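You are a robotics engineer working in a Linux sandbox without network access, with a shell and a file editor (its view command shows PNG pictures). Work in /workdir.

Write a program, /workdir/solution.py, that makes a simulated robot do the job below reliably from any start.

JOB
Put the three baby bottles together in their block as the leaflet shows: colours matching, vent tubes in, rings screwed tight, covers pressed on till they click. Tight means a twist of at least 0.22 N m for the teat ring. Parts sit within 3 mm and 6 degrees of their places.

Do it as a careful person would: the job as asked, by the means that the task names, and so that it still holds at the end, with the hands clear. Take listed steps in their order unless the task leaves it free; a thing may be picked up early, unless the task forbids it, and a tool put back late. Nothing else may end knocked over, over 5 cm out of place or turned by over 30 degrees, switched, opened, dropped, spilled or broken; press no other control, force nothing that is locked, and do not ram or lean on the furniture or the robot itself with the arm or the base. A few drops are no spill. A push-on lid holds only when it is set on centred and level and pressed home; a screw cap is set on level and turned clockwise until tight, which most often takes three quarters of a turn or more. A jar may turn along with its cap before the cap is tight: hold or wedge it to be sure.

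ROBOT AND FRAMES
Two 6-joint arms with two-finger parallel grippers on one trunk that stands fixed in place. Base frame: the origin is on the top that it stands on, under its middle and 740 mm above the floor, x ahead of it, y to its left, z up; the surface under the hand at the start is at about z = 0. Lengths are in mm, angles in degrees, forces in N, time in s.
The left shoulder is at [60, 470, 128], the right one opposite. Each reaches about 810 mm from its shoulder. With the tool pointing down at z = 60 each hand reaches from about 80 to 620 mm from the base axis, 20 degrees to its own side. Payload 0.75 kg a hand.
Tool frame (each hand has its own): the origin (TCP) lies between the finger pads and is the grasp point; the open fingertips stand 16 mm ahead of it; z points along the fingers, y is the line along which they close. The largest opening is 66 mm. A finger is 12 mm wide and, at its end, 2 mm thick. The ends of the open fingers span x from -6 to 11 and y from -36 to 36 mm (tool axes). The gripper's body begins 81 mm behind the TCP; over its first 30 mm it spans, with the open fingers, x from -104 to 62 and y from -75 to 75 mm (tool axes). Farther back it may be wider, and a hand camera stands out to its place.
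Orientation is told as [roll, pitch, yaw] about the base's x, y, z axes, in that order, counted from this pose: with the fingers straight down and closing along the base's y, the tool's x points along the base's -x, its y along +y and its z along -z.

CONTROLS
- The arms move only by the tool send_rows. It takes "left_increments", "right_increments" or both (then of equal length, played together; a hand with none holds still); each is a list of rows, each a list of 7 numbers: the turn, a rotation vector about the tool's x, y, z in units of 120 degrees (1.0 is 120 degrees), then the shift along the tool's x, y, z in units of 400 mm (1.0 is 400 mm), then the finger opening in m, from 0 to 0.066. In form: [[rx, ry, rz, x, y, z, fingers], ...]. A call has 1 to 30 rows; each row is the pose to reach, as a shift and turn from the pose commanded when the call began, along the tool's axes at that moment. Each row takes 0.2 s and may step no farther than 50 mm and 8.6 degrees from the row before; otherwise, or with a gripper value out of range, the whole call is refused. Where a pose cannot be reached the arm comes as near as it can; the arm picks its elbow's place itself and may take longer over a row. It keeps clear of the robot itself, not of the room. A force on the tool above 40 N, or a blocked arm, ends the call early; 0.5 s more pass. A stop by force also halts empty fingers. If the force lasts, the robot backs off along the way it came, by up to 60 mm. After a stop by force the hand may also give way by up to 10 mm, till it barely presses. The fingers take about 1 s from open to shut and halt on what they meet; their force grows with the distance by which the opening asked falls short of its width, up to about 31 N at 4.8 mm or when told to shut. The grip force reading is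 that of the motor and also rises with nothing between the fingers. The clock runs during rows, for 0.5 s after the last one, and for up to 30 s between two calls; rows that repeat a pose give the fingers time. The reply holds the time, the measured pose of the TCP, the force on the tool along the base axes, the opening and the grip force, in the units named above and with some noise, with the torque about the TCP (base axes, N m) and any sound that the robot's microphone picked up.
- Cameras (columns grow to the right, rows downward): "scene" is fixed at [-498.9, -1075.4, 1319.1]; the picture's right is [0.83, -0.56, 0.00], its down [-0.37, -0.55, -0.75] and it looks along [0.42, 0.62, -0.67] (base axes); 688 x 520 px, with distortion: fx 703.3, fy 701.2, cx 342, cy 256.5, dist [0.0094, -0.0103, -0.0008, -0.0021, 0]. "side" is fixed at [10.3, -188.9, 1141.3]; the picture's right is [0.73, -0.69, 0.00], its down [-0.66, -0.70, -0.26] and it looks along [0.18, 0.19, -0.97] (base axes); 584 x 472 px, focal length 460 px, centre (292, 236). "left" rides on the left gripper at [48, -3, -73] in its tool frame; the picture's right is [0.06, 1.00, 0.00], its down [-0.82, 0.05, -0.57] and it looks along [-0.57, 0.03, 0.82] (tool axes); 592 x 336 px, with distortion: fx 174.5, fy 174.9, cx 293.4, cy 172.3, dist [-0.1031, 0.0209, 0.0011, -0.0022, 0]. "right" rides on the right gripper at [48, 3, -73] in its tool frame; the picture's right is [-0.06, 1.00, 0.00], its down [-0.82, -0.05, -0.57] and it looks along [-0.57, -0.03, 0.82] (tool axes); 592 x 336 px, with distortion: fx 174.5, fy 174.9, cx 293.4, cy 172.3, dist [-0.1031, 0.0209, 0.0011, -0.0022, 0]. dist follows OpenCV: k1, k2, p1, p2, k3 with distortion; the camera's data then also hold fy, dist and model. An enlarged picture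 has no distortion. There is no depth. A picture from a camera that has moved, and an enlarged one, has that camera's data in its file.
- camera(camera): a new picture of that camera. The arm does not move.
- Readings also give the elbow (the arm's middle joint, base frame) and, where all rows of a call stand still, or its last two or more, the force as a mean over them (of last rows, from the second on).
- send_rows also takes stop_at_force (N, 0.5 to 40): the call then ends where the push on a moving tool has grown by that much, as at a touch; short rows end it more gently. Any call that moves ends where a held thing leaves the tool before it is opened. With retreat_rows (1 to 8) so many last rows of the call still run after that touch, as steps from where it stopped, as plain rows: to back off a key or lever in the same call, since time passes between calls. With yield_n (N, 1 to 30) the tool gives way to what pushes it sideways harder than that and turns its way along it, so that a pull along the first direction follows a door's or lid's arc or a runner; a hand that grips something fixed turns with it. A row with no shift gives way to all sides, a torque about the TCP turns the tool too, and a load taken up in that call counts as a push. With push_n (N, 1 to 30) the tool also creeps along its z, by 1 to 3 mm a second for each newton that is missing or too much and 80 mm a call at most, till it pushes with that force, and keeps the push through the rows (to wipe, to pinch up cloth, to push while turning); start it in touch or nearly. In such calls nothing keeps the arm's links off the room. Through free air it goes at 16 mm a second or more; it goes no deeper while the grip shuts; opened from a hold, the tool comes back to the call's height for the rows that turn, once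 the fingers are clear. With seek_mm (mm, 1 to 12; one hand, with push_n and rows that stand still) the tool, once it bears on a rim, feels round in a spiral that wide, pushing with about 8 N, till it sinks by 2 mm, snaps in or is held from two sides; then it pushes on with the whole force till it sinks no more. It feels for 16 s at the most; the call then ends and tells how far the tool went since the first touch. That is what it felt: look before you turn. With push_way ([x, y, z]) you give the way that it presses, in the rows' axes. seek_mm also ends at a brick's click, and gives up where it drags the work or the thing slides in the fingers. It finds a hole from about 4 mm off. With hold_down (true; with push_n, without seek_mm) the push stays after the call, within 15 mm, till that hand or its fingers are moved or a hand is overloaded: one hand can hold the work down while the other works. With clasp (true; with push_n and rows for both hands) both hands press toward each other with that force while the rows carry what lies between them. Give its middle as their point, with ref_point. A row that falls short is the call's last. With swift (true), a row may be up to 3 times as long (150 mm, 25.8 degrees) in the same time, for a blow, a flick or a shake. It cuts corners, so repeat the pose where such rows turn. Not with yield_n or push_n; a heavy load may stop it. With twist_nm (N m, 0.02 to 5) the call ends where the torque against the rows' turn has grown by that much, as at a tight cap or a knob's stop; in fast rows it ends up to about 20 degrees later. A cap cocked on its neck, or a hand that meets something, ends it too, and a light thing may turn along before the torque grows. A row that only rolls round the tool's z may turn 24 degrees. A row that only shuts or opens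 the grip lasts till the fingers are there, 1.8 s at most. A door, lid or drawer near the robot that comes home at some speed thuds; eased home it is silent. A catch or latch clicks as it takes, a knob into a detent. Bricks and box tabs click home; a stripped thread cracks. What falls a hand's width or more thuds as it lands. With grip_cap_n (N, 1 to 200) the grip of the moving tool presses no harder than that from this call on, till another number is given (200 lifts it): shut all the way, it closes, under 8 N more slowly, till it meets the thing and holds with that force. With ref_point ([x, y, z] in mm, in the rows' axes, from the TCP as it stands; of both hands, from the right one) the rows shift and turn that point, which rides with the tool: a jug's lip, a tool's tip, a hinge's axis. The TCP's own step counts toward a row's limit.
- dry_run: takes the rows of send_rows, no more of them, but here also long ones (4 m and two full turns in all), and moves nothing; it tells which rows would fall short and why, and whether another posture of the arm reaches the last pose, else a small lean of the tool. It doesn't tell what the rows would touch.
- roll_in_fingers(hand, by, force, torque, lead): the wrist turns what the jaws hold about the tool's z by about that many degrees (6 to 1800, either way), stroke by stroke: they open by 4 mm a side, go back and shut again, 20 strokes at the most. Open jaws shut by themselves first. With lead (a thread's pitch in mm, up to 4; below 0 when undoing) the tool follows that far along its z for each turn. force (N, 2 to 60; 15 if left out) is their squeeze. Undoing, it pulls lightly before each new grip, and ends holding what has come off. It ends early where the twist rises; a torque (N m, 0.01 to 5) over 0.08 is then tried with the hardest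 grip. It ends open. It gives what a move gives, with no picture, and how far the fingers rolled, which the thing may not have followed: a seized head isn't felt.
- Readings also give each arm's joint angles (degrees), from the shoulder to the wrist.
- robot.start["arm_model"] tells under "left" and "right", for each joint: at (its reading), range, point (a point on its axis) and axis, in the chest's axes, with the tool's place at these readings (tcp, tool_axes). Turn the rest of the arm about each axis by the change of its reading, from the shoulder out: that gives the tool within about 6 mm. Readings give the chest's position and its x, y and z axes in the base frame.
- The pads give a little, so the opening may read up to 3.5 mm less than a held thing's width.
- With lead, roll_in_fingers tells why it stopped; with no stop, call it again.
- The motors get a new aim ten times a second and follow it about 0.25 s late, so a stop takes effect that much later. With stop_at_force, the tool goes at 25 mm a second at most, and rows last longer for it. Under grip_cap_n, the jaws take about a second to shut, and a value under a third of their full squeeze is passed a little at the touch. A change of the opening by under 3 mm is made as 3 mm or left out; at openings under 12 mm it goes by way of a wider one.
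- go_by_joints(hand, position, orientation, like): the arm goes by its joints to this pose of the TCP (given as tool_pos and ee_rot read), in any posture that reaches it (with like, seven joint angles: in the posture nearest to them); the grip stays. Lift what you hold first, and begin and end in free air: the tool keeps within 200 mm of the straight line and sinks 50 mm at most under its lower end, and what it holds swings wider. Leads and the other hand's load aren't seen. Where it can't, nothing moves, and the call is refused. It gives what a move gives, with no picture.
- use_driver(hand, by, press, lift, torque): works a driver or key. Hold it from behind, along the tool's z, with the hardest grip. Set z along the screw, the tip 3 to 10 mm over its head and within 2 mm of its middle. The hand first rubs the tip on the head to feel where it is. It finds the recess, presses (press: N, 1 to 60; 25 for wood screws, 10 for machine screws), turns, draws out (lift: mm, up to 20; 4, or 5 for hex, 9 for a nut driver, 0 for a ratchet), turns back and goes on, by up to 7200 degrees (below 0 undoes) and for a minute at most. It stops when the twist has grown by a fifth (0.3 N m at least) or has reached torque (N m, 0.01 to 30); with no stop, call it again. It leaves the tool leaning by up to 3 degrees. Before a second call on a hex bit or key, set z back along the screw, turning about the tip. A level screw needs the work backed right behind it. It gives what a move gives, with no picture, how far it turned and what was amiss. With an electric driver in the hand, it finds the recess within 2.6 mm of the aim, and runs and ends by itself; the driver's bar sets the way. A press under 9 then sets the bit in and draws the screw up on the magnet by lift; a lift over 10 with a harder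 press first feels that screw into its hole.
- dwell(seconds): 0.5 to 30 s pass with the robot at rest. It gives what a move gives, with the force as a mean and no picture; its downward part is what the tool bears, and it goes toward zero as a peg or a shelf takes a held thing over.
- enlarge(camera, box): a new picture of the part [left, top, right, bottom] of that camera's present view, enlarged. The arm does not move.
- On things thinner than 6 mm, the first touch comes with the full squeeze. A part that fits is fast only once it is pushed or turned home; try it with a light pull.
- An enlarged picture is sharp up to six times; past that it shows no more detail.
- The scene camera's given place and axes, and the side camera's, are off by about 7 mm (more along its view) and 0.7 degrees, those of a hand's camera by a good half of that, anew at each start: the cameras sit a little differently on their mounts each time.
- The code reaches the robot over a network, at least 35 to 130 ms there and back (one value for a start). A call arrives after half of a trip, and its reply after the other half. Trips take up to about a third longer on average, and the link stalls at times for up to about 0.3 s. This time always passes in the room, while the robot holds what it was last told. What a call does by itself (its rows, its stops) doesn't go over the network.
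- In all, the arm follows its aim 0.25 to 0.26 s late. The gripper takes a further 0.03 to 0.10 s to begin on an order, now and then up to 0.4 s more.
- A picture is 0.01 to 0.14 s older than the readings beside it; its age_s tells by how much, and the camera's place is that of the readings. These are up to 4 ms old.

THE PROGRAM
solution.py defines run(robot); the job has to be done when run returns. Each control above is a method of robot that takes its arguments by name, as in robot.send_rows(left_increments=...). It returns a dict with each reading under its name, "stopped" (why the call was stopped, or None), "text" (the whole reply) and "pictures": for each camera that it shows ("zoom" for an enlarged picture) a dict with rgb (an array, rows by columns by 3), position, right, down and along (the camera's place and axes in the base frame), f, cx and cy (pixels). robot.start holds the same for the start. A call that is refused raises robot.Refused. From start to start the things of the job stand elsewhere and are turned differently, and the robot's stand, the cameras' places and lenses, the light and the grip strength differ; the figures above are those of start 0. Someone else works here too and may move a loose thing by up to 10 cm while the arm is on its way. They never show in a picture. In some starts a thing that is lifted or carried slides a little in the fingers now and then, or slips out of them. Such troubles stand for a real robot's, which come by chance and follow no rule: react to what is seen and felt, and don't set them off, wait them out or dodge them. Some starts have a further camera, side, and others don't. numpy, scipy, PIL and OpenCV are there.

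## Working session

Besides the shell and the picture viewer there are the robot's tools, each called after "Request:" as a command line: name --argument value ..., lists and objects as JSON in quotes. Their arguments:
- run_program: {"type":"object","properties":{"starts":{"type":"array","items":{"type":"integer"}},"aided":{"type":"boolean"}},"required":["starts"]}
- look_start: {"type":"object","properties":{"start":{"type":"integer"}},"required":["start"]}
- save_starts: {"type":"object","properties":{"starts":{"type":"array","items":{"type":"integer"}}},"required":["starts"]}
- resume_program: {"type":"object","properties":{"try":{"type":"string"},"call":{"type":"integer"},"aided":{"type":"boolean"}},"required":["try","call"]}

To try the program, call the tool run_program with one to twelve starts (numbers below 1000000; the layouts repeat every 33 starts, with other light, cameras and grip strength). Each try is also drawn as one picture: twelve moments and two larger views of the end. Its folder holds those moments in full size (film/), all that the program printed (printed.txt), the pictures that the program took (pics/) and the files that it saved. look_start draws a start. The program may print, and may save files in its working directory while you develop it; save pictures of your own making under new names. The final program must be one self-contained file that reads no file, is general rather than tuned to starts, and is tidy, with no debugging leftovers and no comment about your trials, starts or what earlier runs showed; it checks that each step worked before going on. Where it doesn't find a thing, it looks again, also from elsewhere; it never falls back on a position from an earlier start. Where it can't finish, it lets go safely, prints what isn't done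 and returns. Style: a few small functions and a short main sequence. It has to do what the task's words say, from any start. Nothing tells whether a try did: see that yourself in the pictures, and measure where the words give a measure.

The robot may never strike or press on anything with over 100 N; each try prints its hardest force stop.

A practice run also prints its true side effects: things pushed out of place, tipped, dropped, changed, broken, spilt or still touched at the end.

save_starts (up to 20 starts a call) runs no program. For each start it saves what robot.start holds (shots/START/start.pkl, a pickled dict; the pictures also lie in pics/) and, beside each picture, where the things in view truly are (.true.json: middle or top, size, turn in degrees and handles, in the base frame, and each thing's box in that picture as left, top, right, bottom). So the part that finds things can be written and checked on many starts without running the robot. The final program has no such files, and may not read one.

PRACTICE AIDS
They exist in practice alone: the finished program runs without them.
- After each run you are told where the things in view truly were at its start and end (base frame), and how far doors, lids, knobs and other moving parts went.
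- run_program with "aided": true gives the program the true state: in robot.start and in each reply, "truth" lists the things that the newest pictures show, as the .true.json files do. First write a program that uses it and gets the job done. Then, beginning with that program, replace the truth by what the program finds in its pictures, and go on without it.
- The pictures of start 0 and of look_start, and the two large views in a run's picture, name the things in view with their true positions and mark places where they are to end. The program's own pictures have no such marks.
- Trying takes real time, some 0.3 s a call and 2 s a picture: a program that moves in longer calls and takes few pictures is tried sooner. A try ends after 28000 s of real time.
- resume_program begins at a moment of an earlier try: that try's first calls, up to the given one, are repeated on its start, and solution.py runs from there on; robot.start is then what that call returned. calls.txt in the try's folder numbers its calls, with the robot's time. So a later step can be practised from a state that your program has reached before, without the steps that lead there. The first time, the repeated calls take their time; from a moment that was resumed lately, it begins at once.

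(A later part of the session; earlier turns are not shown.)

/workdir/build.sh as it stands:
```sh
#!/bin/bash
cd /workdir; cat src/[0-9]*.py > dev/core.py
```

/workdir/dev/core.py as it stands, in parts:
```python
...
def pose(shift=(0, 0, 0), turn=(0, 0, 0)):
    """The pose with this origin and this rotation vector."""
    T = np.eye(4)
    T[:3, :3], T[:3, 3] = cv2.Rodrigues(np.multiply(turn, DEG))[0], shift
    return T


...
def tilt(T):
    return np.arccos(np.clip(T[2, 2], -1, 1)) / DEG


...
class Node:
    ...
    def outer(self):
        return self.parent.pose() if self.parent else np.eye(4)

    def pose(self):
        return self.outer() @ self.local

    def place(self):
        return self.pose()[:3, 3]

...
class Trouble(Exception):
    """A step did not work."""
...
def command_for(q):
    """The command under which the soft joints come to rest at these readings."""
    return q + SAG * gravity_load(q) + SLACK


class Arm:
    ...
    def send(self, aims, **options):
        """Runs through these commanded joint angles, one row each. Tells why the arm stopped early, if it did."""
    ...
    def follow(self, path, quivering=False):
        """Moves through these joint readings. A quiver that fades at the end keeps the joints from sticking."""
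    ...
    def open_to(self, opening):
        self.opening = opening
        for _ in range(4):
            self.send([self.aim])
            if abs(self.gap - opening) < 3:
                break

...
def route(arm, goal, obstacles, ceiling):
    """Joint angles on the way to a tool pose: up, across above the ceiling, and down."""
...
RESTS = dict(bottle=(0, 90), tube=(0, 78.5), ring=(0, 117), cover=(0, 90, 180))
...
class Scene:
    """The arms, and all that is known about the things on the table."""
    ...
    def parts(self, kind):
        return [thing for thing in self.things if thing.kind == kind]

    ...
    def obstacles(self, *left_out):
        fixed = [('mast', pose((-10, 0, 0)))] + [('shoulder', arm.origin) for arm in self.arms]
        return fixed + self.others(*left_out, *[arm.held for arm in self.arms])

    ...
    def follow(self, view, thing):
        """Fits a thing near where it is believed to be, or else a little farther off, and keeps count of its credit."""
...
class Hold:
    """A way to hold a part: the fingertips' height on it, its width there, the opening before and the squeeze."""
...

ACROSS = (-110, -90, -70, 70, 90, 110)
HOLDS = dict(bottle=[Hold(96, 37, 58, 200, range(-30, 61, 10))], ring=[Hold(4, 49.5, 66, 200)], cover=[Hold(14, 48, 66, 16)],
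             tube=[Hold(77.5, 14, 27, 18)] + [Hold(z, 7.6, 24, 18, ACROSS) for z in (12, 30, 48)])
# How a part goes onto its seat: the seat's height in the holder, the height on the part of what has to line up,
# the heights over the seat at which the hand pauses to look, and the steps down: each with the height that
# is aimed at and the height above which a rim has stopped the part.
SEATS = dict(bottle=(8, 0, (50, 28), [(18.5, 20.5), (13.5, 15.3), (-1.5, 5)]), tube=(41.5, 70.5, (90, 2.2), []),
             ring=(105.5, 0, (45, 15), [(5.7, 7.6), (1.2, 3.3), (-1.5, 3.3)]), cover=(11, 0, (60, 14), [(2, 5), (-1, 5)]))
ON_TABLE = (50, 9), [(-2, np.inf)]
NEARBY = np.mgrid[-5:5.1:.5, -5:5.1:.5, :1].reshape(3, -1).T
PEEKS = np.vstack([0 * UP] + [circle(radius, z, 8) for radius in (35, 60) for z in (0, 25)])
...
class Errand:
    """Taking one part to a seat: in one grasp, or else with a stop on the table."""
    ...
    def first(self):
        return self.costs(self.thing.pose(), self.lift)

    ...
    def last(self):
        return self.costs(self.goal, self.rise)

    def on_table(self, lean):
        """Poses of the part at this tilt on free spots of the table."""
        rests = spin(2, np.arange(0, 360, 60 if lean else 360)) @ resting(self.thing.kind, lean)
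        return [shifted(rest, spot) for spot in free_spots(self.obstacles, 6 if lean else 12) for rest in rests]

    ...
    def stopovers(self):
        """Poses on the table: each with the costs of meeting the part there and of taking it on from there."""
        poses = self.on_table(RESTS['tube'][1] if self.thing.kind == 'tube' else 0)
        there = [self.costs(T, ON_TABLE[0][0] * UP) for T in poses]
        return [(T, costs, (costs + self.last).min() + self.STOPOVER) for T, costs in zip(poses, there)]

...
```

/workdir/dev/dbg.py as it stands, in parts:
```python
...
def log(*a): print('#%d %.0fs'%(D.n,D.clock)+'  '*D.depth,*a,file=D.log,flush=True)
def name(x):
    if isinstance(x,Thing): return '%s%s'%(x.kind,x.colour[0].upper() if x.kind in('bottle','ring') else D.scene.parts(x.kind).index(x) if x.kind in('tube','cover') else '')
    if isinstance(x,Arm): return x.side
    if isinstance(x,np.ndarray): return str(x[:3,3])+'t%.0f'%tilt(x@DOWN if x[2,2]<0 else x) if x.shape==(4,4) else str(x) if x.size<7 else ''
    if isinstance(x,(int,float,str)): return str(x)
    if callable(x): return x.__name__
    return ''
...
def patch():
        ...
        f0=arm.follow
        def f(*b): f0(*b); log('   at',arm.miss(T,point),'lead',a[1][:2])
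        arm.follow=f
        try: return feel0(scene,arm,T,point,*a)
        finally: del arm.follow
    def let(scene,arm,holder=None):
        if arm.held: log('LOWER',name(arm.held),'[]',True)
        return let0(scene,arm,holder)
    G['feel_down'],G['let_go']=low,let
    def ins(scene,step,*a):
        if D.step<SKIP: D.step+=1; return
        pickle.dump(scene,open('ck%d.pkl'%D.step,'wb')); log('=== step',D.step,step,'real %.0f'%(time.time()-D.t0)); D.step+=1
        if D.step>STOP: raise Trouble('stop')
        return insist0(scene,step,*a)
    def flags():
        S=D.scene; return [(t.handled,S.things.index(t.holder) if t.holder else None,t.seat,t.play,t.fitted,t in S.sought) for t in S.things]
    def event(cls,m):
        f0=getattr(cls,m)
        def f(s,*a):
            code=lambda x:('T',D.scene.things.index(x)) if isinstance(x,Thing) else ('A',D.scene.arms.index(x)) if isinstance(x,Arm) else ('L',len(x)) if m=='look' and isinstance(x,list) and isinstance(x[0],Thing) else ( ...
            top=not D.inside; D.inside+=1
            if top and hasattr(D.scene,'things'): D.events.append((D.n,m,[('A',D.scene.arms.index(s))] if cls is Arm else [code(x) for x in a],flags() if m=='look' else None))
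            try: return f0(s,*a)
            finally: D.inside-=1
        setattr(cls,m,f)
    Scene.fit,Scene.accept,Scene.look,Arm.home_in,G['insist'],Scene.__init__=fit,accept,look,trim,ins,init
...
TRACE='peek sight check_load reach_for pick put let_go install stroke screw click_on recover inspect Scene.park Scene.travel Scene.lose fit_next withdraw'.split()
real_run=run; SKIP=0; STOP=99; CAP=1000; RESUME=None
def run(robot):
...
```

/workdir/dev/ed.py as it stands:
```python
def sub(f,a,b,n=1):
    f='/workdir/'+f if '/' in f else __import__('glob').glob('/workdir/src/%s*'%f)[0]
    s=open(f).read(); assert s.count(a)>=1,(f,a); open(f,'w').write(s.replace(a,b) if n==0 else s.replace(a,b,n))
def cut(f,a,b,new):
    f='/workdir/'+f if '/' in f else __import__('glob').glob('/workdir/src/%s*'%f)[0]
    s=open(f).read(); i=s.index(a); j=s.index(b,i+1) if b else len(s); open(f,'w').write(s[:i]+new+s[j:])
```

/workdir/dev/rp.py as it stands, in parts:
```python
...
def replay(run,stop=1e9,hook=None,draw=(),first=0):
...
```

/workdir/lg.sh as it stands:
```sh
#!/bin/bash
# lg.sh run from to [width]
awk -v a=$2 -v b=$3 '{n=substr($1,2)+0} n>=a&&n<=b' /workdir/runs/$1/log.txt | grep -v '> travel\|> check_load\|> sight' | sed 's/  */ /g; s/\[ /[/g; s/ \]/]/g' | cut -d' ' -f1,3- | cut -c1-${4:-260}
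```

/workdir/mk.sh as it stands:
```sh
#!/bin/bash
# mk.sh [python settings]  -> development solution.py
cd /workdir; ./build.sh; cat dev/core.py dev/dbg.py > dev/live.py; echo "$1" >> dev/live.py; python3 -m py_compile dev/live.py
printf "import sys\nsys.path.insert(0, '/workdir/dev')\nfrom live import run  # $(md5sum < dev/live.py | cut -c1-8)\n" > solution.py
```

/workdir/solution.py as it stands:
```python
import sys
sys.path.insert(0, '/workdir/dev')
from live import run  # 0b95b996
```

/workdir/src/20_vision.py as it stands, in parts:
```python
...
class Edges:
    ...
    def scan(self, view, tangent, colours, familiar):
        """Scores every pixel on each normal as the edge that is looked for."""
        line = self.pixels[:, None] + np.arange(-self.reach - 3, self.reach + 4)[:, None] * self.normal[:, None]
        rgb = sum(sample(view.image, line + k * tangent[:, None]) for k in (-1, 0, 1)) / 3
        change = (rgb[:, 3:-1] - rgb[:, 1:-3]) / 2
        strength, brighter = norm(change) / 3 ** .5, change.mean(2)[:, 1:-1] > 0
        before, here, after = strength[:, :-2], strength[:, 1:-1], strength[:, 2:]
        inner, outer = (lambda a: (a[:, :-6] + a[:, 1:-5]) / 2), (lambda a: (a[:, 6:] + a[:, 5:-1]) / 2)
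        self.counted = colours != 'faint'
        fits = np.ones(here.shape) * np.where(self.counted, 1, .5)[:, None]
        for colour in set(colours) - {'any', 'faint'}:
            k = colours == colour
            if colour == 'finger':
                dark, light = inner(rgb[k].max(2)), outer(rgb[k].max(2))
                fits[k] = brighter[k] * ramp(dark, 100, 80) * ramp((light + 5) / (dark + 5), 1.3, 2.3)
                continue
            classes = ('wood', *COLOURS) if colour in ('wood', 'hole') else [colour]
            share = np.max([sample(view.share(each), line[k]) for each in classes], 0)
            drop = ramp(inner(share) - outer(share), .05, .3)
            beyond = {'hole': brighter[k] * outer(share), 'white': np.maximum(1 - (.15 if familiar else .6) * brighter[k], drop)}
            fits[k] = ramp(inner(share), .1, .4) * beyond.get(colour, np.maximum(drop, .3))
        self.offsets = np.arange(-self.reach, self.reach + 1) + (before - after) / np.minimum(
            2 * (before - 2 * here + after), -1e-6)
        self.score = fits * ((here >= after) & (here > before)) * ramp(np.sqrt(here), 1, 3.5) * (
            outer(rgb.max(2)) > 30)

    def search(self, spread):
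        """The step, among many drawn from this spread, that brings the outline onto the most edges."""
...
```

```bash
cd /workdir/dev; export OMP_NUM_THREADS=1 OPENBLAS_NUM_THREADS=1; python3 - <<'E'
from ed import *
sub('20','''            beyond = {'hole': brighter[k] * outer(share), 'white': np.maximum(1 - (.15 if familiar else .6) * brighter[k], drop)}
''','''            beyond = dict(hole=brighter[k] * outer(share),
                          white=np.maximum(1 - (.15 if familiar else .6) * brighter[k], drop))
''')
sub('60','''HOLDS = dict(bottle=[Hold(96, 37, 58, 200, range(-30, 61, 10))], ring=[Hold(4, 49.5, 66, 200)], cover=[Hold(14, 48, 66, 16)],
             tube=[Hold(77.5, 14, 27, 18)] + [Hold(z, 7.6, 24, 18, ACROSS) for z in (12, 30, 48)])''','''HOLDS = dict(bottle=[Hold(96, 37, 58, 200, range(-30, 61, 10))],
             tube=[Hold(77.5, 14, 27, 18)] + [Hold(z, 7.6, 24, 18, ACROSS) for z in (12, 30, 48)],
             ring=[Hold(4, 49.5, 66, 200)], cover=[Hold(14, 48, 66, 16)])''')
sub('60','''SEATS = dict(bottle=(8, 0, (50, 28), [(18.5, 20.5), (13.5, 15.3), (-1.5, 5)]), tube=(41.5, 70.5, (90, 2.2), []),
             ring=(105.5, 0, (45, 15), [(5.7, 7.6), (1.2, 3.3), (-1.5, 3.3)]), cover=(11, 0, (60, 14), [(2, 5), (-1, 5)]))''','''SEATS = dict(bottle=(8, 0, (50, 28), [(18.5, 20.5), (13.5, 15.3), (-1.5, 5)]),
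             tube=(41.5, 70.5, (90, 2.2), []),
             ring=(105.5, 0, (45, 15), [(5.7, 7.6), (1.2, 3.3), (-1.5, 3.3)]),
             cover=(11, 0, (60, 14), [(2, 5), (-1, 5)]))''')
sub('dev/dbg.py',"    G['feel_down'],G['let_go']=low,let\n","""    G['feel_down'],G['let_go']=low,let
    travel0=Scene.travel; m=__import__('re').search(r'start(\\d+)',os.getcwd()); drops=dict(DROPS.get(int(m[1]) if m else -1,{})); log('cwd',os.getcwd(),drops)
    def travel(s,arm,T):
        if arm.held and arm.held.kind in drops:
            part=drops.pop(arm.held.kind); log('FORCED DROP',name(arm.held),part)
            if part: q=route(arm,T,s.obstacles(),135); arm.follow([q[0],q[0]+part*(q[1]-q[0])])
            arm.open_to(66); arm.opening=0; arm.send([arm.aim]*8); raise Trouble('the arm stopped: forced drop')
        return travel0(s,arm,T)
    Scene.travel=travel
""")
sub('dev/dbg.py',"CAP=1000;","CAP=1000; DROPS={};")
E
cd ..; ./mk.sh "CAP=1000; DROPS={68:dict(bottle=0,ring=.4,cover=0),69:dict(bottle=.4,tube=0,cover=.4),75:dict(tube=.4,ring=0)}"; awk 'length>120{print FILENAME": "FNR": "length}' src/*.py; head -3 runs/031_start54/printed.txt; python3 -c "
import sys; sys.path.insert(0,'dev'); import live; print(live.NEARBY.shape, live.NEARBY[220])"
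```

```text
Stopped, because a ring does not go onto its seat.
Not fitted: purple ring, white cover, white cover, white cover
calls 697 clock 1492 real 3969 steps 9 troubles 8 #375 a ring does not go onto its seat; #422 a ring does not go onto its seat; #466 a ring does not go onto its seat; #510 a ring does not go onto its seat; #554 a ring does not go onto its seat; #602 a ring does not go onto its seat; #644 a ring does not go onto its seat; #686 a ring does not go ont
(441, 3) [0. 0. 0.]
```

Request:
run_program --starts '[54,68,69]' --aided true

```text
start 54: the program ran to its end; ended at 1194 s after 546 calls; force stops 0; side effects: none; picture: runs/032_start54/film.png
truly, at the start (base frame, mm): bottle block middle [288.0, 8.0, 15.0], turned 170.0 degrees; vented bottle middle [252.0, 495.0, 56.0], turned -87.0 degrees; vent tube middle [323.0, 556.0, 43.0], turned 114.0 degrees; vented bottle middle [225.0, 140.0, 56.0], turned -135.0 degrees; vent tube middle [365.0, 204.0, 43.0], turned 91.0 degrees; vented bottle middle [254.0, 287.0, 56.0], turned -96.0 degrees; vent tube middle [371.0, 314.0, 15.0], turned 93.0 degrees; teat ring middle [163.0, -134.0, 27.0], turned -104.0 degrees; teat cover middle [341.0, 129.0, 25.0], turned -35.0 degrees; teat ring middle [291.0, -295.0, 27.0], turned -98.0 degrees; teat cover middle [370.0, -250.0, 25.0], turned 127.0 degrees; teat ring middle [353.0, -118.0, 27.0], turned -96.0 degrees; teat cover middle [190.0, -329.0, 25.0], turned -165.0 degrees; bottle leaflet middle [610.0, 115.0, 133.0], turned -93.0 degrees; tube stand middle [421.0, 354.0, 42.0], turned -82.0 degrees
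truly, at the end (base frame, mm): bottle block middle [288.0, 7.0, 15.0], turned 170.0 degrees; vented bottle middle [382.0, -10.0, 64.0], turned 110.0 degrees; vent tube middle [195.0, 25.0, 92.0], turned -105.0 degrees; vented bottle middle [289.0, 7.0, 64.0], turned 109.0 degrees; vent tube middle [289.0, 8.0, 92.0], turned -48.0 degrees; vented bottle middle [195.0, 24.0, 64.0], turned 133.0 degrees; vent tube middle [382.0, -10.0, 92.0], turned -78.0 degrees; teat ring middle [382.0, -10.0, 135.0], turned -62.0 degrees; teat cover middle [289.0, 7.0, 145.0], turned -46.0 degrees; teat ring middle [289.0, 7.0, 135.0], turned -12.0 degrees; teat cover middle [382.0, -10.0, 145.0], turned 144.0 degrees; teat ring middle [195.0, 24.0, 135.0], turned -7.0 degrees; teat cover middle [195.0, 24.0, 145.0], turned -140.0 degrees; tube stand middle [421.0, 354.0, 42.0], turned -82.0 degrees
calls 546 clock 1194 real 2084 steps 12 troubles 0

start 68: the program ran to its end; ended at 1128 s after 525 calls; force stops 0; side effects: none; picture: runs/032_start68/film.png
truly, at the start (base frame, mm): bottle block middle [181.0, -27.0, 15.0], turned -76.0 degrees; vented bottle middle [129.0, 274.0, 56.0], turned -119.0 degrees; vent tube middle [146.0, 389.0, 53.0], turned -101.0 degrees; vented bottle middle [332.0, -97.0, 56.0], turned 174.0 degrees; vent tube middle [376.0, 80.0, 43.0], turned 152.0 degrees; vented bottle middle [245.0, 348.0, 56.0], turned -83.0 degrees; vent tube middle [323.0, 427.0, 43.0], turned 68.0 degrees; teat ring middle [318.0, -219.0, 27.0], turned -161.0 degrees; teat cover middle [152.0, -353.0, 25.0], turned 148.0 degrees; teat ring middle [295.0, -301.0, 27.0], turned 178.0 degrees; teat cover middle [436.0, -454.0, 25.0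], turned 99.0 degrees; teat ring middle [108.0, -250.0, 27.0], turned -106.0 degrees; teat cover middle [228.0, -437.0, 25.0], turned -130.0 degrees; bottle leaflet middle [539.0, -146.0, 133.0], turned -83.0 degrees; tube stand middle [355.0, 280.0, 42.0], turned -90.0 degrees
truly, at the end (base frame, mm): bottle block middle [181.0, -27.0, 15.0], turned -76.0 degrees; vented bottle middle [159.0, 65.0, 64.0], turned 131.0 degrees; vent tube middle [159.0, 64.0, 92.0], turned 119.0 degrees; vented bottle middle [180.0, -26.0, 64.0], turned 81.0 degrees; vent tube middle [204.0, -118.0, 92.0], turned 13.0 degrees; vented bottle middle [204.0, -119.0, 64.0], turned 126.0 degrees; vent tube middle [181.0, -26.0, 93.0], turned -104.0 degrees; teat ring middle [159.0, 65.0, 135.0], turned -47.0 degrees; teat cover middle [137.0, -337.0, 25.0], turned 142.0 degrees; teat ring middle [180.0, -26.0, 135.0], turned 70.0 degrees; teat cover middle [436.0, -454.0, 25.0], turned 99.0 degrees; teat ring middle [204.0, -119.0, 135.0], turned -52.0 degrees; teat cover middle [182.0, -383.0, 25.0], turned -142.0 degrees; tube stand middle [355.0, 280.0, 42.0], turned -90.0 degrees
Stopped, because a cover cannot be grasped.
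Not fitted: white cover, white cover, white cover
calls 525 clock 1128 real 2019 steps 10 troubles 10 #64 the arm stopped: forced drop; #228 the arm stopped: forced drop; #448 the arm stopped: forced drop; #463 a cover cannot be grasped; #470 a cover cannot be grasped; #481 a cover cannot be grasped; #489 a cover cannot be grasped; #501 a cover cannot be grasped; #509 a cover cannot be grasped; #521

start 69: the program ran to its end; ended at 1783 s after 1000 calls; force stops 0; side effects: none; picture: runs/032_start69/film.png
truly, at the start (base frame, mm): bottle block middle [202.0, -163.0, 15.0], turned -97.0 degrees; vented bottle middle [321.0, 510.0, 56.0], turned -74.0 degrees; vent tube middle [352.0, 201.0, 43.0], turned -22.0 degrees; vented bottle middle [70.0, 290.0, 56.0], turned -122.0 degrees; vent tube middle [300.0, 33.0, 43.0], turned 14.0 degrees; vented bottle middle [209.0, 267.0, 56.0], turned 76.0 degrees; vent tube middle [221.0, 100.0, 12.0], turned 179.0 degrees; teat ring middle [274.0, -363.0, 27.0], turned -15.0 degrees; teat cover middle [359.0, -362.0, 25.0], turned 88.0 degrees; teat ring middle [395.0, -264.0, 27.0], turned -13.0 degrees; teat cover middle [400.0, -64.0, 25.0], turned 92.0 degrees; teat ring middle [419.0, 25.0, 27.0], turned -26.0 degrees; teat cover middle [381.0, -166.0, 25.0], turned 77.0 degrees; bottle leaflet middle [606.0, 80.0, 133.0], turned -93.0 degrees; tube stand middle [405.0, 330.0, 42.0], turned -90.0 degrees
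truly, at the end (base frame, mm): bottle block middle [202.0, -163.0, 15.0], turned -97.0 degrees; vented bottle middle [398.0, 314.0, 140.0], turned -103.0 degrees; vent tube middle [352.0, 201.0, 43.0], turned -22.0 degrees; vented bottle middle [70.0, 290.0, 56.0], turned -122.0 degrees; vent tube middle [300.0, 33.0, 43.0], turned 14.0 degrees; vented bottle middle [209.0, 267.0, 56.0], turned 76.0 degrees; vent tube middle [221.0, 100.0, 12.0], turned 179.0 degrees; teat ring middle [274.0, -363.0, 27.0], turned -15.0 degrees; teat cover middle [359.0, -362.0, 25.0], turned 88.0 degrees; teat ring middle [395.0, -264.0, 27.0], turned -13.0 degrees; teat cover middle [400.0, -64.0, 25.0], turned 92.0 degrees; teat ring middle [419.0, 25.0, 27.0], turned -26.0 degrees; teat cover middle [381.0, -166.0, 25.0], turned 77.0 degrees; tube stand middle [405.0, 330.0, 42.0], turned -90.0 degrees
 line 712, in fly
    self.follow(path)
    ~~~~~~~~~~~^^^^^^
  File "/workdir/dev/live.py", line 706, in follow
    stopped = self.send(aims[1:] + aims[-1:] * len(FADE) + np.outer(quiver, QUIVER))
  File "/workdir/dev/live.py", line 681, in send
    reply = self.robot.send_rows(**{self.side + '_increments': rows.tolist()}, **options)
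  File "/workdir/dev/live.py", line 1756, in f
    if D.n>=CAP: raise SystemError('call cap')
                 ^^^^^^^^^^^^^^^^^^^^^^^^^^^^^
SystemError: call cap

calls 1000 clock 1782 real 2110 steps 1 troubles 7 #62 the arm stopped: forced drop; #266 a bottle is not where it was; #348 a bottle is not where it was; #494 a bottle is not where it was; #616 a bottle is not where it was; #738 a bottle is not where it was; #876 a bottle is not where it was
```

```bash
cd /workdir; ./lg.sh 032_start68 440 475 260; ls runs/032_start68/film | tail -4
```

```text
#440 look r cover1 0.99 v1.0 s0.4 [236.9 -435.3 0.3] e[9 2 0] t0/0
#441 . r11 p[231.5 -441.9 53.1] F[0 0 -1] Tz-0.02 gap63.7 
#442 look r cover1 0.99 v1.0 s0.6 [236.8 -435.2 0.4] e[9 2 0] t0/0
#443 . r11 p[230.3 -441.7 30.4] F[-1 0 -1] Tz-0.01 gap63.7 
#443 home [-0.3 0. 22.] -> [-1.4 -0.5 -0.7]
#444 . r1 p[230.1 -441.7 30.5] F[-1 -1 0] Tz0.01 gap45.8 {'grip_cap_n': 16} 
#445 . r12 p[230.2 -443.5 85.5] F[-2 0 0] Tz-0.03 gap45.8 
#446 look r cover1 0.81 v0.6 s1.1 [1.2 0. 29.4] ax[-0.4 0.1] e[8 2 1] t1/0
#446 > put right ringG [0. 0. 11.]t0 [212.9 -116.7 148.9]t0
#446 FORCED DROP cover1 0
#447 . r1 p[230.3 -443.5 85.5] F[-1 -1 -1] Tz0.09 gap66.1 
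#448 . r8 p[230.4 -443.3 85.6] F[1 -1 -1] Tz0.01 gap0.0 
#448 !! TROUBLE the arm stopped: forced drop
#448 > recover 
#448 > lose cover1
#449 . r3 p[230.4 -443.4 85.6] F[1 0 -1] Tz0.02 gap0.0 
#449 > let_go right
#450 . r1 p[230.4 -443.4 85.6] F[-3 -1 -1] Tz0.02 gap16.1 
#451 . r12 p[231. -443.3 146.2] F[1 1 1] Tz-0.05 gap16.1 
#451 > fit_next cover
#451 > inspect [236.7 -435.2 0.] 45 270
#452 . r20 p[192.9 -487.7 268.9] F[0 1 0] Tz-0.07 gap16.1 
#453 look r -cover2(c3>2) 0.30 v1.0 s5.0 [161. -350.9 0.1] e[24 -14 0] t0/0; cover1(c0>1) 0.96 v1.0 s1.9 [190.3 -380.7 50.9] e[8 2 1] t180/180
#454 look r 
#455 look r -cover2(c2>1) 0.14 v0.7 s1.0 [161. -350.9 0.1] e[24 -14 0] t0/0
#455 > inspect [161. -350.9 0.] 45 270
#456 . r21 p[158.6 -418. 269.3] F[-1 -2 0] Tz0.11 gap16.1 
#457 > lose cover2
#457 look r cover1 0.94 v1.0 s1.6 [190.3 -381.1 51.4] e[8 2 2] t180/180; cover2 0.87 v1.0 s0.6 [144.8 -334.8 -0.] e[8 2 -1] t0/0
#458 look r cover1 0.97 v1.0 s0.9 [190.4 -381.3 51.6] e[8 2 2] t180/180; cover2 0.90 v1.0 s0.5 [145.3 -335. 0.] e[8 2 0] t0/0
#459 look r cover1 0.97 v1.0 s0.9 [190.3 -381.5 52.1] e[8 2 3] t180/180; cover2 0.91 v1.0 s0.2 [145.3 -335. 0.] e[8 2 0] t0/0
#459 > inspect [145.3 -335. 0.] -45 270
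#460 . r29 p[96.8 -354.1 273.2] F[-1 -2 -2] Tz-0.12 gap16.1 
#461 look r cover2 0.96 v1.0 s0.3 [145.4 -334.8 0.] e[8 2 0] t0/0
#462 look r cover2 0.96 v1.0 s0.4 [145.5 -334.8 0.] e[8 2 0] t0/0
#463 look r cover2 0.94 v1.0 s0.4 [145.5 -334.9 0.] e[8 2 0] t0/0
#463 > install cover1 ringG
#463 !! TROUBLE a cover cannot be grasped
#463 > recover 
#464 . r3 p[96.8 -354. 273.3] F[-1 -1 -1] Tz-0.07 gap16.1 
#464 > let_go right
#465 . r1 p[96.9 -354.1 273.2] F[-3 1 -1] Tz-0.12 gap31.8 
#466 . r12 p[85.2 -356.2 331.9] F[1 1 0] Tz0.13 gap31.8 
#466 > fit_next cover
#466 > inspect [190.5 -380.3 0.] 45 270
#467 . r28 p[170.6 -445.6 268.5] F[-1 -2 -1] Tz0.04 gap31.8 
#468 look r cover1 0.93 v1.0 s0.6 [190.7 -380.3 49.7] e[9 3 0] t180/180
#469 look r cover1 0.95 v1.0 s0.8 [190.7 -380.3 49.6] e[9 3 0] t180/180
#470 look r cover1 0.95 v1.0 s0.7 [190.7 -380.3 49.6] e[9 3 0] t180/180
#470 > install cover1 ringG
#470 !! TROUBLE a cover cannot be grasped
#470 > recover 
#471 . r3 p[170.5 -445.5 268.6] F[0 2 -2] Tz-0.08 gap31.8 
#471 > let_go right
#472 . r1 p[170.5 -445.5 268.6] F[0 1 0] Tz-0.06 gap47.9 
#473 . r12 p[167.4 -456.5 327.4] F[-2 -1 -2] Tz0.01 gap47.9 
#473 > fit_next cover
#473 > inspect [190.6 -380.4 0.] 45 270
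#474 . r17 p[170.3 -444.6 268.6] F[0 2 -1] Tz-0.12 gap47.9 
#475 look r cover1 0.91 v1.0 s0.5 [190.7 -380.3 49.7] e[9 3 0] t180/180
08_667s.png
09_830s.png
10_979s.png
11_1128s.png
```

View /workdir/runs/032_start68/film.png

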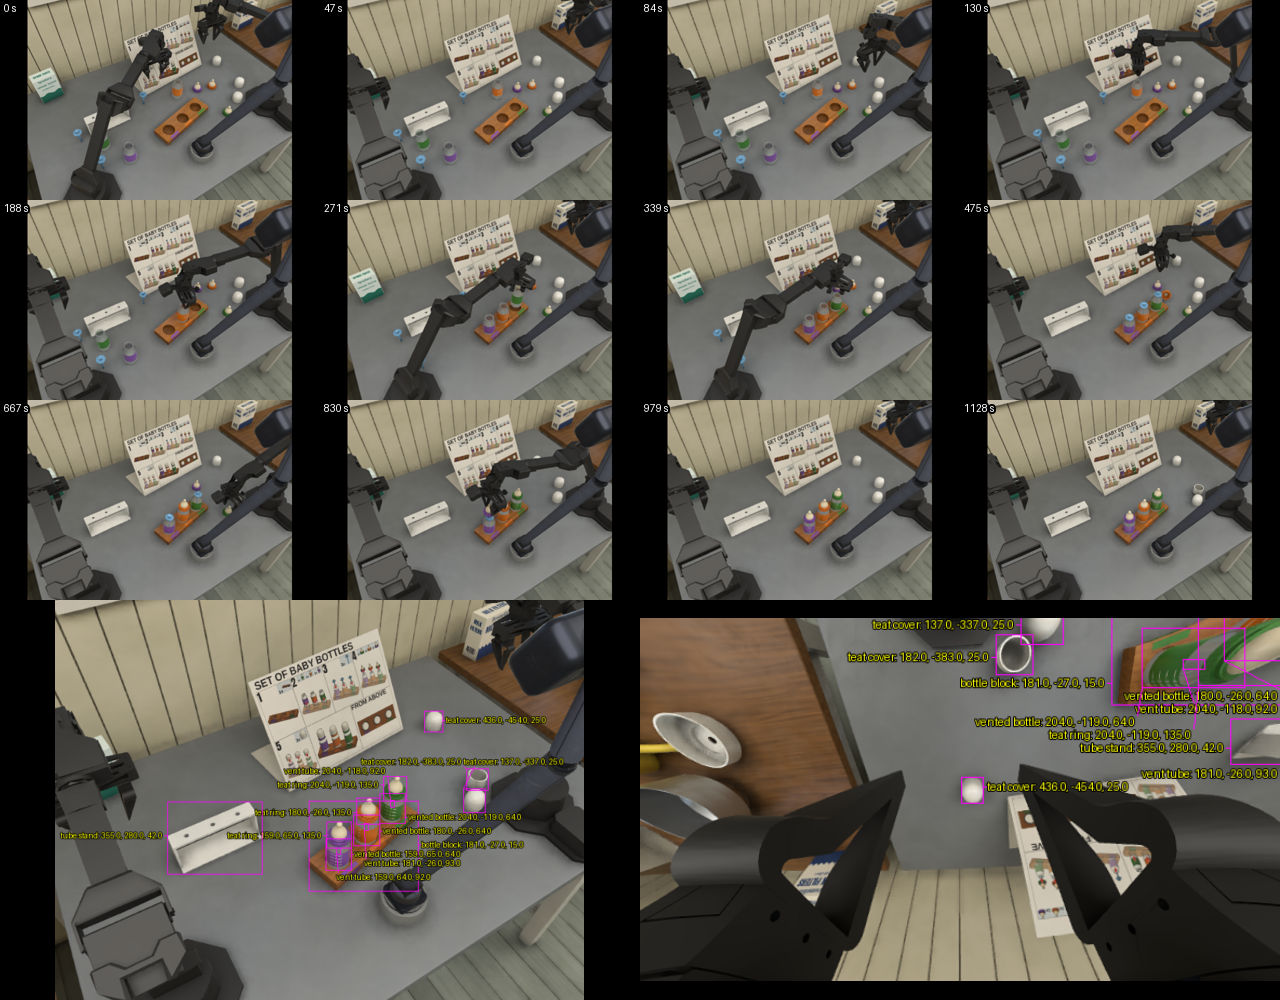

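```bash
cd /workdir/dev; export OMP_NUM_THREADS=1 OPENBLAS_NUM_THREADS=1; python3 - <<'E'
from ed import *
sub('60',"ring=[Hold(4, 49.5, 66, 200)], cover=[Hold(14, 48, 66, 16)])","ring=[Hold(4, 49.5, 66, 200)], cover=[Hold(14, 48, 66, 16), Hold(18, 48, 66, 16, UPSIDE_DOWN)])")
sub('60',"ACROSS = (-110, -90, -70, 70, 90, 110)","ACROSS, UPSIDE_DOWN = (-110, -90, -70, 70, 90, 110), (-150, -135, -120, 120, 135, 150)")
sub('60',"""        poses = self.on_table(RESTS['tube'][1] if self.thing.kind == 'tube' else 0)
""","""        lying = self.thing.kind == 'tube' or tilt(self.thing.pose()) > 140
        poses = self.on_table(RESTS[self.thing.kind][1] if lying else 0)
""")
E
../build.sh; cat > t66.py <<'E'
from rp import *
import time
S=replay('032_start68',463); del S.fit,S.accept
c=S.parts('cover')[1]; print(tilt(c.pose()),c.place())
for a in S.arms: a.aim=command_for(a.q); a.parked=a.side=='left'; a.opening=a.gap; a.robot=None
S.robot=None
for t in S.parts('ring'): t.turned=640
pickle.dump(S,open('/workdir/dev/flip.pkl','wb'))
t0=time.time(); e=Errand(S,c,c.holder); print(e.first.round(1),e.last.round(1)); tot=np.min([e.first+k+r for _,k,r in e.stopovers],0); print(tot.round(1),time.time()-t0)
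E
python3 t66.py; cd ..; ./lg.sh 032_start69 58 72 200;  ./lg.sh 032_start69 258 268 200; grep -c . runs/032_start68/calls.txt; sed -n 460,466p runs/032_start68/calls.txt | cut -c1-150
```

```text
179.80838478204026 [ 190.6 -380.2   49.6]
[[inf inf inf inf inf inf inf inf inf inf inf inf inf inf inf inf inf inf inf]
 [inf inf inf inf inf inf inf inf inf inf inf inf inf 1.4 2.3 inf 6.2 3.6 1.6]] [[4.1 2.5 1.5 0.8 2.1 inf inf inf 2.1 1.5 2.7 4.5 6.5 inf inf inf inf inf inf]
 [3.8 2.7 1.7 0.8 0.4 0.1 0.1 0.1 0.4 1.1 2.4 4.1 6.  inf inf inf inf inf inf]]
[[ inf  inf  inf  inf  inf  inf  inf  inf  inf  inf  inf  inf  inf  inf  inf  inf  inf  inf  inf]
 [ inf  inf  inf  inf  inf  inf  inf  inf  inf  inf  inf  inf  inf 19.4 18.2  inf 23.2 20.9  inf]] 0.8187611103057861
#58 . l12 p[323.9 509.5 170.7] F[2 1 1] Tz0.01 gap35.4 
#59 look l bottleP 0.83 v0.8 s1.4 [21.5 -0.1 112.4] ax[-10.8 0.3] e[2 3 -1] t0/1
#59 > put left block [95. 0. 8.]t0 [218.2 -67.7 122.1]t11
#59 FORCED DROP bottleP 0.4
#60 . l19 p[398.3 315.5 288.] F[3 -1 0] Tz-0.03 gap35.4 
#61 . l1 p[398. 315.3 288.] F[4 -2 2] Tz0.00 gap66.1 heard: thud
#62 . l8 p[398.6 316.1 288.1] F[3 -1 1] Tz-0.06 gap0.0 
#62 !! TROUBLE the arm stopped: forced drop
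#62 > recover 
#62 > lose bottleP
#63 . l3 p[398.5 316.1 288.2] F[0 0 0] Tz-0.01 gap0.0 
#63 > let_go left
#64 . l1 p[398.1 316.3 288.4] F[-4 1 -3] Tz0.03 gap15.9 
#65 . l12 p[387.3 320.9 347.3] F[2 -2 2] Tz0.09 gap15.9 
#65 > fit_next bottle
#65 > inspect [401.9 318.1 0.] 45 270
#66 . l19 p[344.3 297. 269.4] F[-2 3 -3] Tz-0.03 gap15.9 
#67 look l stand 0.88 v1.0 s0.6 [409.9 332.3 -0.] e[5 2 0] t0/0
#68 look l stand 0.87 v0.8 s1.0 [409.8 332. -0.1] e[5 2 0] t0/0
#69 look l stand 0.83 v0.8 s0.7 [409.8 332.1 -0.1] e[5 2 0] t0/0
#69 > inspect [401.9 318.1 0.] -45 270
#70 . l26 p[378.5 369.5 271.] F[3 0 1] Tz-0.06 gap15.9 
#71 look l stand 0.83 v0.9 s0.4 [409.6 332.3 -0.] e[5 2 0] t0/0
#72 look l stand 0.82 v0.8 s0.4 [409.5 332.5 0.] e[4 2 0] t0/0
#258 look r 
#258 > inspect [218.1 -52.3 0.] -185 270
#259 . r30 p[205. -49.7 278.5] F[2 12 6] Tz-0.09 gap66.1 
#260 . r20 p[219.2 -56.8 269.4] F[4 10 5] Tz-0.03 gap66.1 
#261 look r bottleP(c0>1) 0.59 v1.0 s1.6 [112. -5.3 13.7] ax[0.5 -0.8] e[17 -318 13] t1/0
#262 look r bottleP 0.70 v1.0 s1.4 [109.8 -4.2 17.3] ax[1.5 -2.1] e[17 -319 17] t2/0
#263 look r bottleP 0.68 v1.0 s0.6 [109. -4.2 18.3] ax[2. -2.] e[17 -320 18] t3/0
#263 > install bottleP block
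#263 > pick right bottleP [229.5 -48.8 129.4]t3 [0. 0. 50.]
#263 > reach_for right bottleP [229.5 -48.8 129.4]t3 58
#264 . r30 p[231.2 -48.1 187.2] F[-4 -10 -4] Tz0.05 gap58.0 
#265 . r8 p[235. -53.4 188.6] F[1 2 -2] Tz0.01 gap58.0 
#266 look r -bottleP 0.28 v1.0 s1.8 [108.9 -4.3 18.3] ax[2. -2.] e[17 -320 18] t3/0
#266 !! TROUBLE a bottle is not where it was
#266 > recover 
#267 . r3 p[235.1 -53.1 188.7] F[3 8 3] Tz0.01 gap58.0 
#267 > let_go right
#268 . r1 p[234.6 -52.5 188.7] F[-1 -3 -3] Tz-0.01 gap66.1 
525
460 1023.3 s send_rows
461 1023.4 s camera
462 1023.7 s enlarge
463 1023.9 s enlarge
464 1025.4 s send_rows
465 1026.4 s send_rows
466 1029.4 s send_rows
```

```bash
cd /workdir; ./lg.sh 032_start68 226 275 200 | grep -v "^#[0-9]* look r $" | grep -v " \. " | head -60; for k in ring bottle cover; do python3 dev/t32.py 032_start54 $k | cut -c1-700; done
```

```text
#228 !! TROUBLE the arm stopped: forced drop
#228 > recover 
#228 > lose ringO
#229 > let_go right
#231 > fit_next ring
#231 > inspect [295.8 -184.1 0.] 45 270
#233 look r -ringP 0.69 v1.0 s5.4 [327.7 -216.4 -0.4] e[-2 13 -1] t0/0
#234 look r -ringP(c3>2) 0.24 v1.0 s4.7 [327.7 -216.4 -0.4] e[-2 13 -1] t0/0
#235 look r -ringP(c2>1) 0.24 v0.9 s4.5 [327.7 -216.4 -0.4] e[-2 13 -1] t0/0
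#235 > inspect [327.7 -216.4 0.] 45 270
#237 look r -ringP 0.50 v1.0 s4.9 [327.6 -216.5 -0.4] e[-2 13 -1] t0/0; ringO(c0>1) 0.70 v1.0 s2.3 [248.2 -211.6 22.2] e[8 4 -4] t116/116
#238 > lose ringP
#238 look r ringP 0.65 v1.0 s1.0 [339.3 -225.8 0.] e[9 3 0] t0/0
#239 look r ringP 0.74 v1.0 s0.7 [339.4 -225.9 0.] e[9 3 0] t0/0
#239 > inspect [254.7 -216.2 0.] -45 270
#241 look r ringO 0.94 v1.0 s1.3 [248.7 -213. 25.8] e[9 3 0] t115/116
#242 look r ringO 0.98 v1.0 s1.1 [248.7 -213.5 26.7] e[9 2 1] t115/116
#243 look r ringO 0.97 v1.0 s0.9 [248.7 -213.6 26.9] e[9 2 1] t115/116
#243 > install ringO bottleO
#243 > pick right ringO [260.1 -226.3 29.3]t58 [0. 0. 55.]
#243 > reach_for right ringO [260.1 -226.3 29.3]t58 66
#246 look r ringO 0.73 v1.0 s0.9 [248.7 -213.6 26.7] e[9 2 1] t115/116; ringP 0.65 v0.8 s1.1 [338.9 -226.5 -0.1] e[9 2 -1] t0/0
#248 look r ringO 0.69 v1.0 s0.7 [248.8 -213.5 26.7] e[9 2 0] t115/116
#250 home [9.4 -16.1 10.5] -> [-1.4 -0.8 -1.6]
#253 look r ringO 0.64 v0.8 s1.2 [-7.7 0. 14.] ax[49.7 -0.8] e[9 2 1] t115/116
#253 > put right bottleO [0. 0. 105.5]t0 [184.3 -27.5 126.7]t60
#256 look r block 0.68 v0.2 s0.8 [189.8 -23.8 -0.5] e[9 3 0] t0/0; bottleO 0.80 v0.3 s1.3 [0.3 0.9 8.2] ax[0.1 0.2] e[9 2 0] t0/0; ringO 0.83 v0.8 s0.7 [-7.5 0.1 13.8] ax[50.1 -1.] e[8 2 0] t1/1; -tub
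#256 > peek right bottleO [191.2 -23.8 113.2]
#258 look r block 0.61 v0.3 s2.3 [190.4 -26.2 -0.5] e[9 1 0] t0/0; bottleO 0.88 v0.6 s3.6 [-1.6 0.7 8.2] ax[0.1 0.2] e[9 2 0] t0/0; ringO 0.75 v0.8 s0.3 [-7.5 0.1 13.6] ax[50.1 -1.2] e[9 1 0] t1/1; tu
#261 look r block 0.79 v0.2 s0.4 [190. -25. -0.5] e[9 2 0] t0/0; -bottleO 0.65 v0.2 s0.4 [-0.8 0.7 8.2] ax[0.1 0.2] e[9 2 0] t0/0; ringO 0.84 v0.8 s0.2 [-7.5 0.2 13.6] ax[50.2 -1.2] e[8 1 -1] t0/0; -t
#262 home [1. -1.6 -0.4] -> [-0.4 0.8 0.1]
#263 at [0.5 -0.6 6.1] lead [-0. -0.2]
#264 at [0.1 0.5 2.7] lead [-0. -0.2]
#265 at [0. 0.2 0.2] lead [-0. -0.2]
#266 look r block 0.79 v0.1 s0.4 [189.9 -25. -0.4] e[9 2 0] t0/0; -bottleO 0.72 v0.2 s0.6 [-0.8 0.8 8.2] ax[0.1 0.2] e[9 1 0] t0/1; ringO 0.83 v0.8 s0.6 [-7.4 0.2 13.4] ax[50.6 -1.2] e[8 1 0] t1/1; -t
#266 LOWER ringO [] True
#266 > let_go right bottleO
#269 look r block 0.73 v0.2 s0.4 [189.9 -24.5 -0.4] e[9 3 0] t0/0; bottleO 0.59 v0.4 s0.7 [-0.8 0.2 8.2] ax[0.1 0.2] e[9 2 0] t0/0; ringO 0.93 v1.0 s0.8 [-0. -1.5 105.1] ax[0.2 0.7] e[8 2 -1] t1/0; -t
#269 > reach_for right ringO [189. -24.8 143.6]t0 58
#271 look r block 0.69 v0.4 s1.3 [189.7 -25.2 -0.4] e[9 2 0] t0/0; -bottleO 0.00 v0.1 s0.0 [-1.1 0.1 8.1] ax[0.1 0.2] e[9 2 0] t0/0; ringO 0.66 v1.0 s1.4 [-0.2 -0.8 105.4] ax[0. -0.] e[8 2 0] t0/0; -t
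#273 look r block 0.69 v0.3 s1.5 [189.8 -25.3 -0.4] e[9 2 0] t0/0; -bottleO 0.66 v0.1 s0.5 [-1.2 0.1 8.1] ax[0.1 0.2] e[9 2 0] t0/0; ringO 0.72 v1.0 s0.5 [-0.3 -0.7 105.3] ax[0. -0.] e[8 2 0] t0/0; -t
#274 home [0.3 -0.7 21.9] -> [-0.2 0.3 -1.]
#274 > stroke right [0.5 0. 30.4]t0 False
#215 est[1.3 -0.5 5.6] lead [0.1 -0 ] F[1 6 0] r[2 0 7] t1 tube[1 0] bt0 | #216 est[1.4 -0 3.8] lead [0.1 -0 ] F[1 4 2] r[1 0 5] t1 tube[1 0] bt0 | #218 est[0.3 -0.2 2.2] lead [0.1 -0 ] F[0 0 0] r[1 0 4] t1 tube[1 0] bt0 | #219 est[-0.7 -1 -0.1] lead [0.1 -0 ] F[0 0 0] r[0 -1 0] t0 tube[0 -1] bt0
#283 est[0.8 -0.6 5 ] lead [-0.2 -0.1] F[-1 0 -2] r[2 -1 6] t1 tube[1 -1] bt0 | #284 est[0.7 -1.1 5.1] lead [-0.2 -0.1] F[-2 -2 -2] r[2 -2 6] t0 tube[2 -1] bt0 | #286 est[0.5 0.1 5.1] lead [-0.2 -0.1] F[-2 -8 -4] r[1 0 6] t0 tube[2 0] bt0 | #288 est[-0.8 -0 0.8] lead [-0.2 -0.1] F[-4 -7 -5] r[0 0 0] t0 tube[0 0] bt0 | #289 est[-0.4 0.1 0.3] lead [-0.2 -0.1] F[-2 -6 -3] r[0 0 0] t0 tube[1 0] bt0
#353 est[1.3 -0.7 8.4] lead [-0.1 -0.3] F[3 5 2] r[3 0 9] t1 tube[1 0] bt0 | #355 est[1.4 -0.2 9.2] lead [-0.1 -0.3] F[3 2 1] r[3 0 10] t1 tube[2 0] bt0 | #357 est[-0.8 -1.1 5.8] lead [-0.1 -0.3] F[2 2 0] r[1 0 7] t1 tube[1 0] bt0 | #358 est[-1.2 -1.4 -0.6] lead [-0.1 -0.3] F[0 1 -2] r[0 -1 0] t1 tube[0 -1] bt1 | #359 est[-0.7 -1.6 -0.7] lead [-0.1 -0.3] F[3 4 1] r[1 0 0] t1 tube[1 0] bt1
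#73 est[1 -1 20.2] lead [0 0] F[4 -8 2] b[1 -1 17] t0 | #74 est[0.1 0.4 14.7] lead [0 0] F[1 -2 1] b[1 0 12] t1 | #75 est[0.4 -1 3 ] lead [0 0] F[0 -1 1] b[1 -1 0] t0
#95 est[0.2 -0.8 20.5] lead [0 0] F[2 -4 -1] b[0.6 -0.5 20 ] t0 | #97 est[0.1 -1 19.2] lead [0 0] F[2 -6 0] b[0.6 -0.5 19 ] t1 | #98 est[-0.8 0.6 14.7] lead [0 0] F[0 -1 -1] b[-0.4 0.5 15 ] t1 | #99 est[-0.5 -0.2 0.4] lead [0 0] F[1 -3 1] b[-0.4 0.5 0 ] t1
#120 est[-0.2 0.1 18.1] lead [0 0] F[-2 2 -3] b[0.4 0.5 19 ] t0 | #121 est[-1.1 -0.1 14.6] lead [0 0] F[-4 5 -3] b[-0.6 0.5 15 ] t1 | #122 est[0.5 -1.1 2 ] lead [0 0] F[3 -4 1] b[0.4 -0.5 2 ] t1
#459 est[0.1 -1.4 1.8] lead [0 0] F[-2 -7 -3] c[0 -1 0] t2 | #460 est[0.8 -0.2 1.7] lead [0 0] F[0 1 0] c[0 -1 0] t2
#492 est[0 0 4.1] lead [0 0] F[0 -2 0] c[0 0 3] t1 | #493 est[0 0 2.7] lead [0 0] F[0 1 -1] c[0 0 0] t1
#526 est[1 -1.4 6.3] lead [0 0] F[-7 -9 -3] c[1 -1 6] t0 | #528 est[0.5 0.3 4.1] lead [0 0] F[6 6 2] c[1 1 3] t2 | #529 est[0.4 0.6 2.1] lead [0 0] F[-1 -3 -2] c[0 0 0] t1
```

```bash
cd /workdir; ./mk.sh "CAP=900; RESUME='/workdir/dev/flip.pkl'; SKIP=9"
```

```text
(no output)
```

Request:
resume_program --try "032_start68" --call 463 --aided true

```text
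start 68: the program ran to its end; ended at 1240 s after 99 calls; force stops 0; side effects: none; picture: runs/033_start68/film.png
truly, at the start (base frame, mm): bottle block middle [181.0, -27.0, 15.0], turned -76.0 degrees; vented bottle middle [129.0, 274.0, 56.0], turned -119.0 degrees; vent tube middle [146.0, 389.0, 53.0], turned -101.0 degrees; vented bottle middle [332.0, -97.0, 56.0], turned 174.0 degrees; vent tube middle [376.0, 80.0, 43.0], turned 152.0 degrees; vented bottle middle [245.0, 348.0, 56.0], turned -83.0 degrees; vent tube middle [323.0, 427.0, 43.0], turned 68.0 degrees; teat ring middle [318.0, -219.0, 27.0], turned -161.0 degrees; teat cover middle [152.0, -353.0, 25.0], turned 148.0 degrees; teat ring middle [295.0, -301.0, 27.0], turned 178.0 degrees; teat cover middle [436.0, -454.0, 25.0], turned 99.0 degrees; teat ring middle [108.0, -250.0, 27.0], turned -106.0 degrees; teat cover middle [228.0, -437.0, 25.0], turned -130.0 degrees; bottle leaflet middle [539.0, -146.0, 133.0], turned -83.0 degrees; tube stand middle [355.0, 280.0, 42.0], turned -90.0 degrees
truly, at the end (base frame, mm): bottle block middle [181.0, -27.0, 15.0], turned -76.0 degrees; vented bottle middle [159.0, 65.0, 64.0], turned 131.0 degrees; vent tube middle [159.0, 64.0, 92.0], turned 119.0 degrees; vented bottle middle [180.0, -26.0, 64.0], turned 81.0 degrees; vent tube middle [204.0, -118.0, 92.0], turned 13.0 degrees; vented bottle middle [204.0, -119.0, 64.0], turned 126.0 degrees; vent tube middle [181.0, -26.0, 93.0], turned -104.0 degrees; teat ring middle [159.0, 65.0, 135.0], turned -47.0 degrees; teat cover middle [137.0, -337.0, 25.0], turned 142.0 degrees; teat ring middle [180.0, -26.0, 135.0], turned 70.0 degrees; teat cover middle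 [436.0, -454.0, 25.0], turned 99.0 degrees; teat ring middle [204.0, -119.0, 135.0], turned -52.0 degrees; teat cover middle [182.0, -383.0, 25.0], turned -142.0 degrees; tube stand middle [355.0, 280.0, 42.0], turned -90.0 degrees
Stopped, because a cover has tipped in the fingers.
Not fitted: white cover, white cover, white cover
calls 99 clock 1240 real 1578 steps 10 troubles 9 #13 a cover has tipped in the fingers; #24 a cover has tipped in the fingers; #35 a cover has tipped in the fingers; #46 a cover has tipped in the fingers; #58 a cover has tipped in the fingers; #70 a cover has tipped in the fingers; #81 a cover has tipped in the fingers; #92 a cover has tipped in t
```

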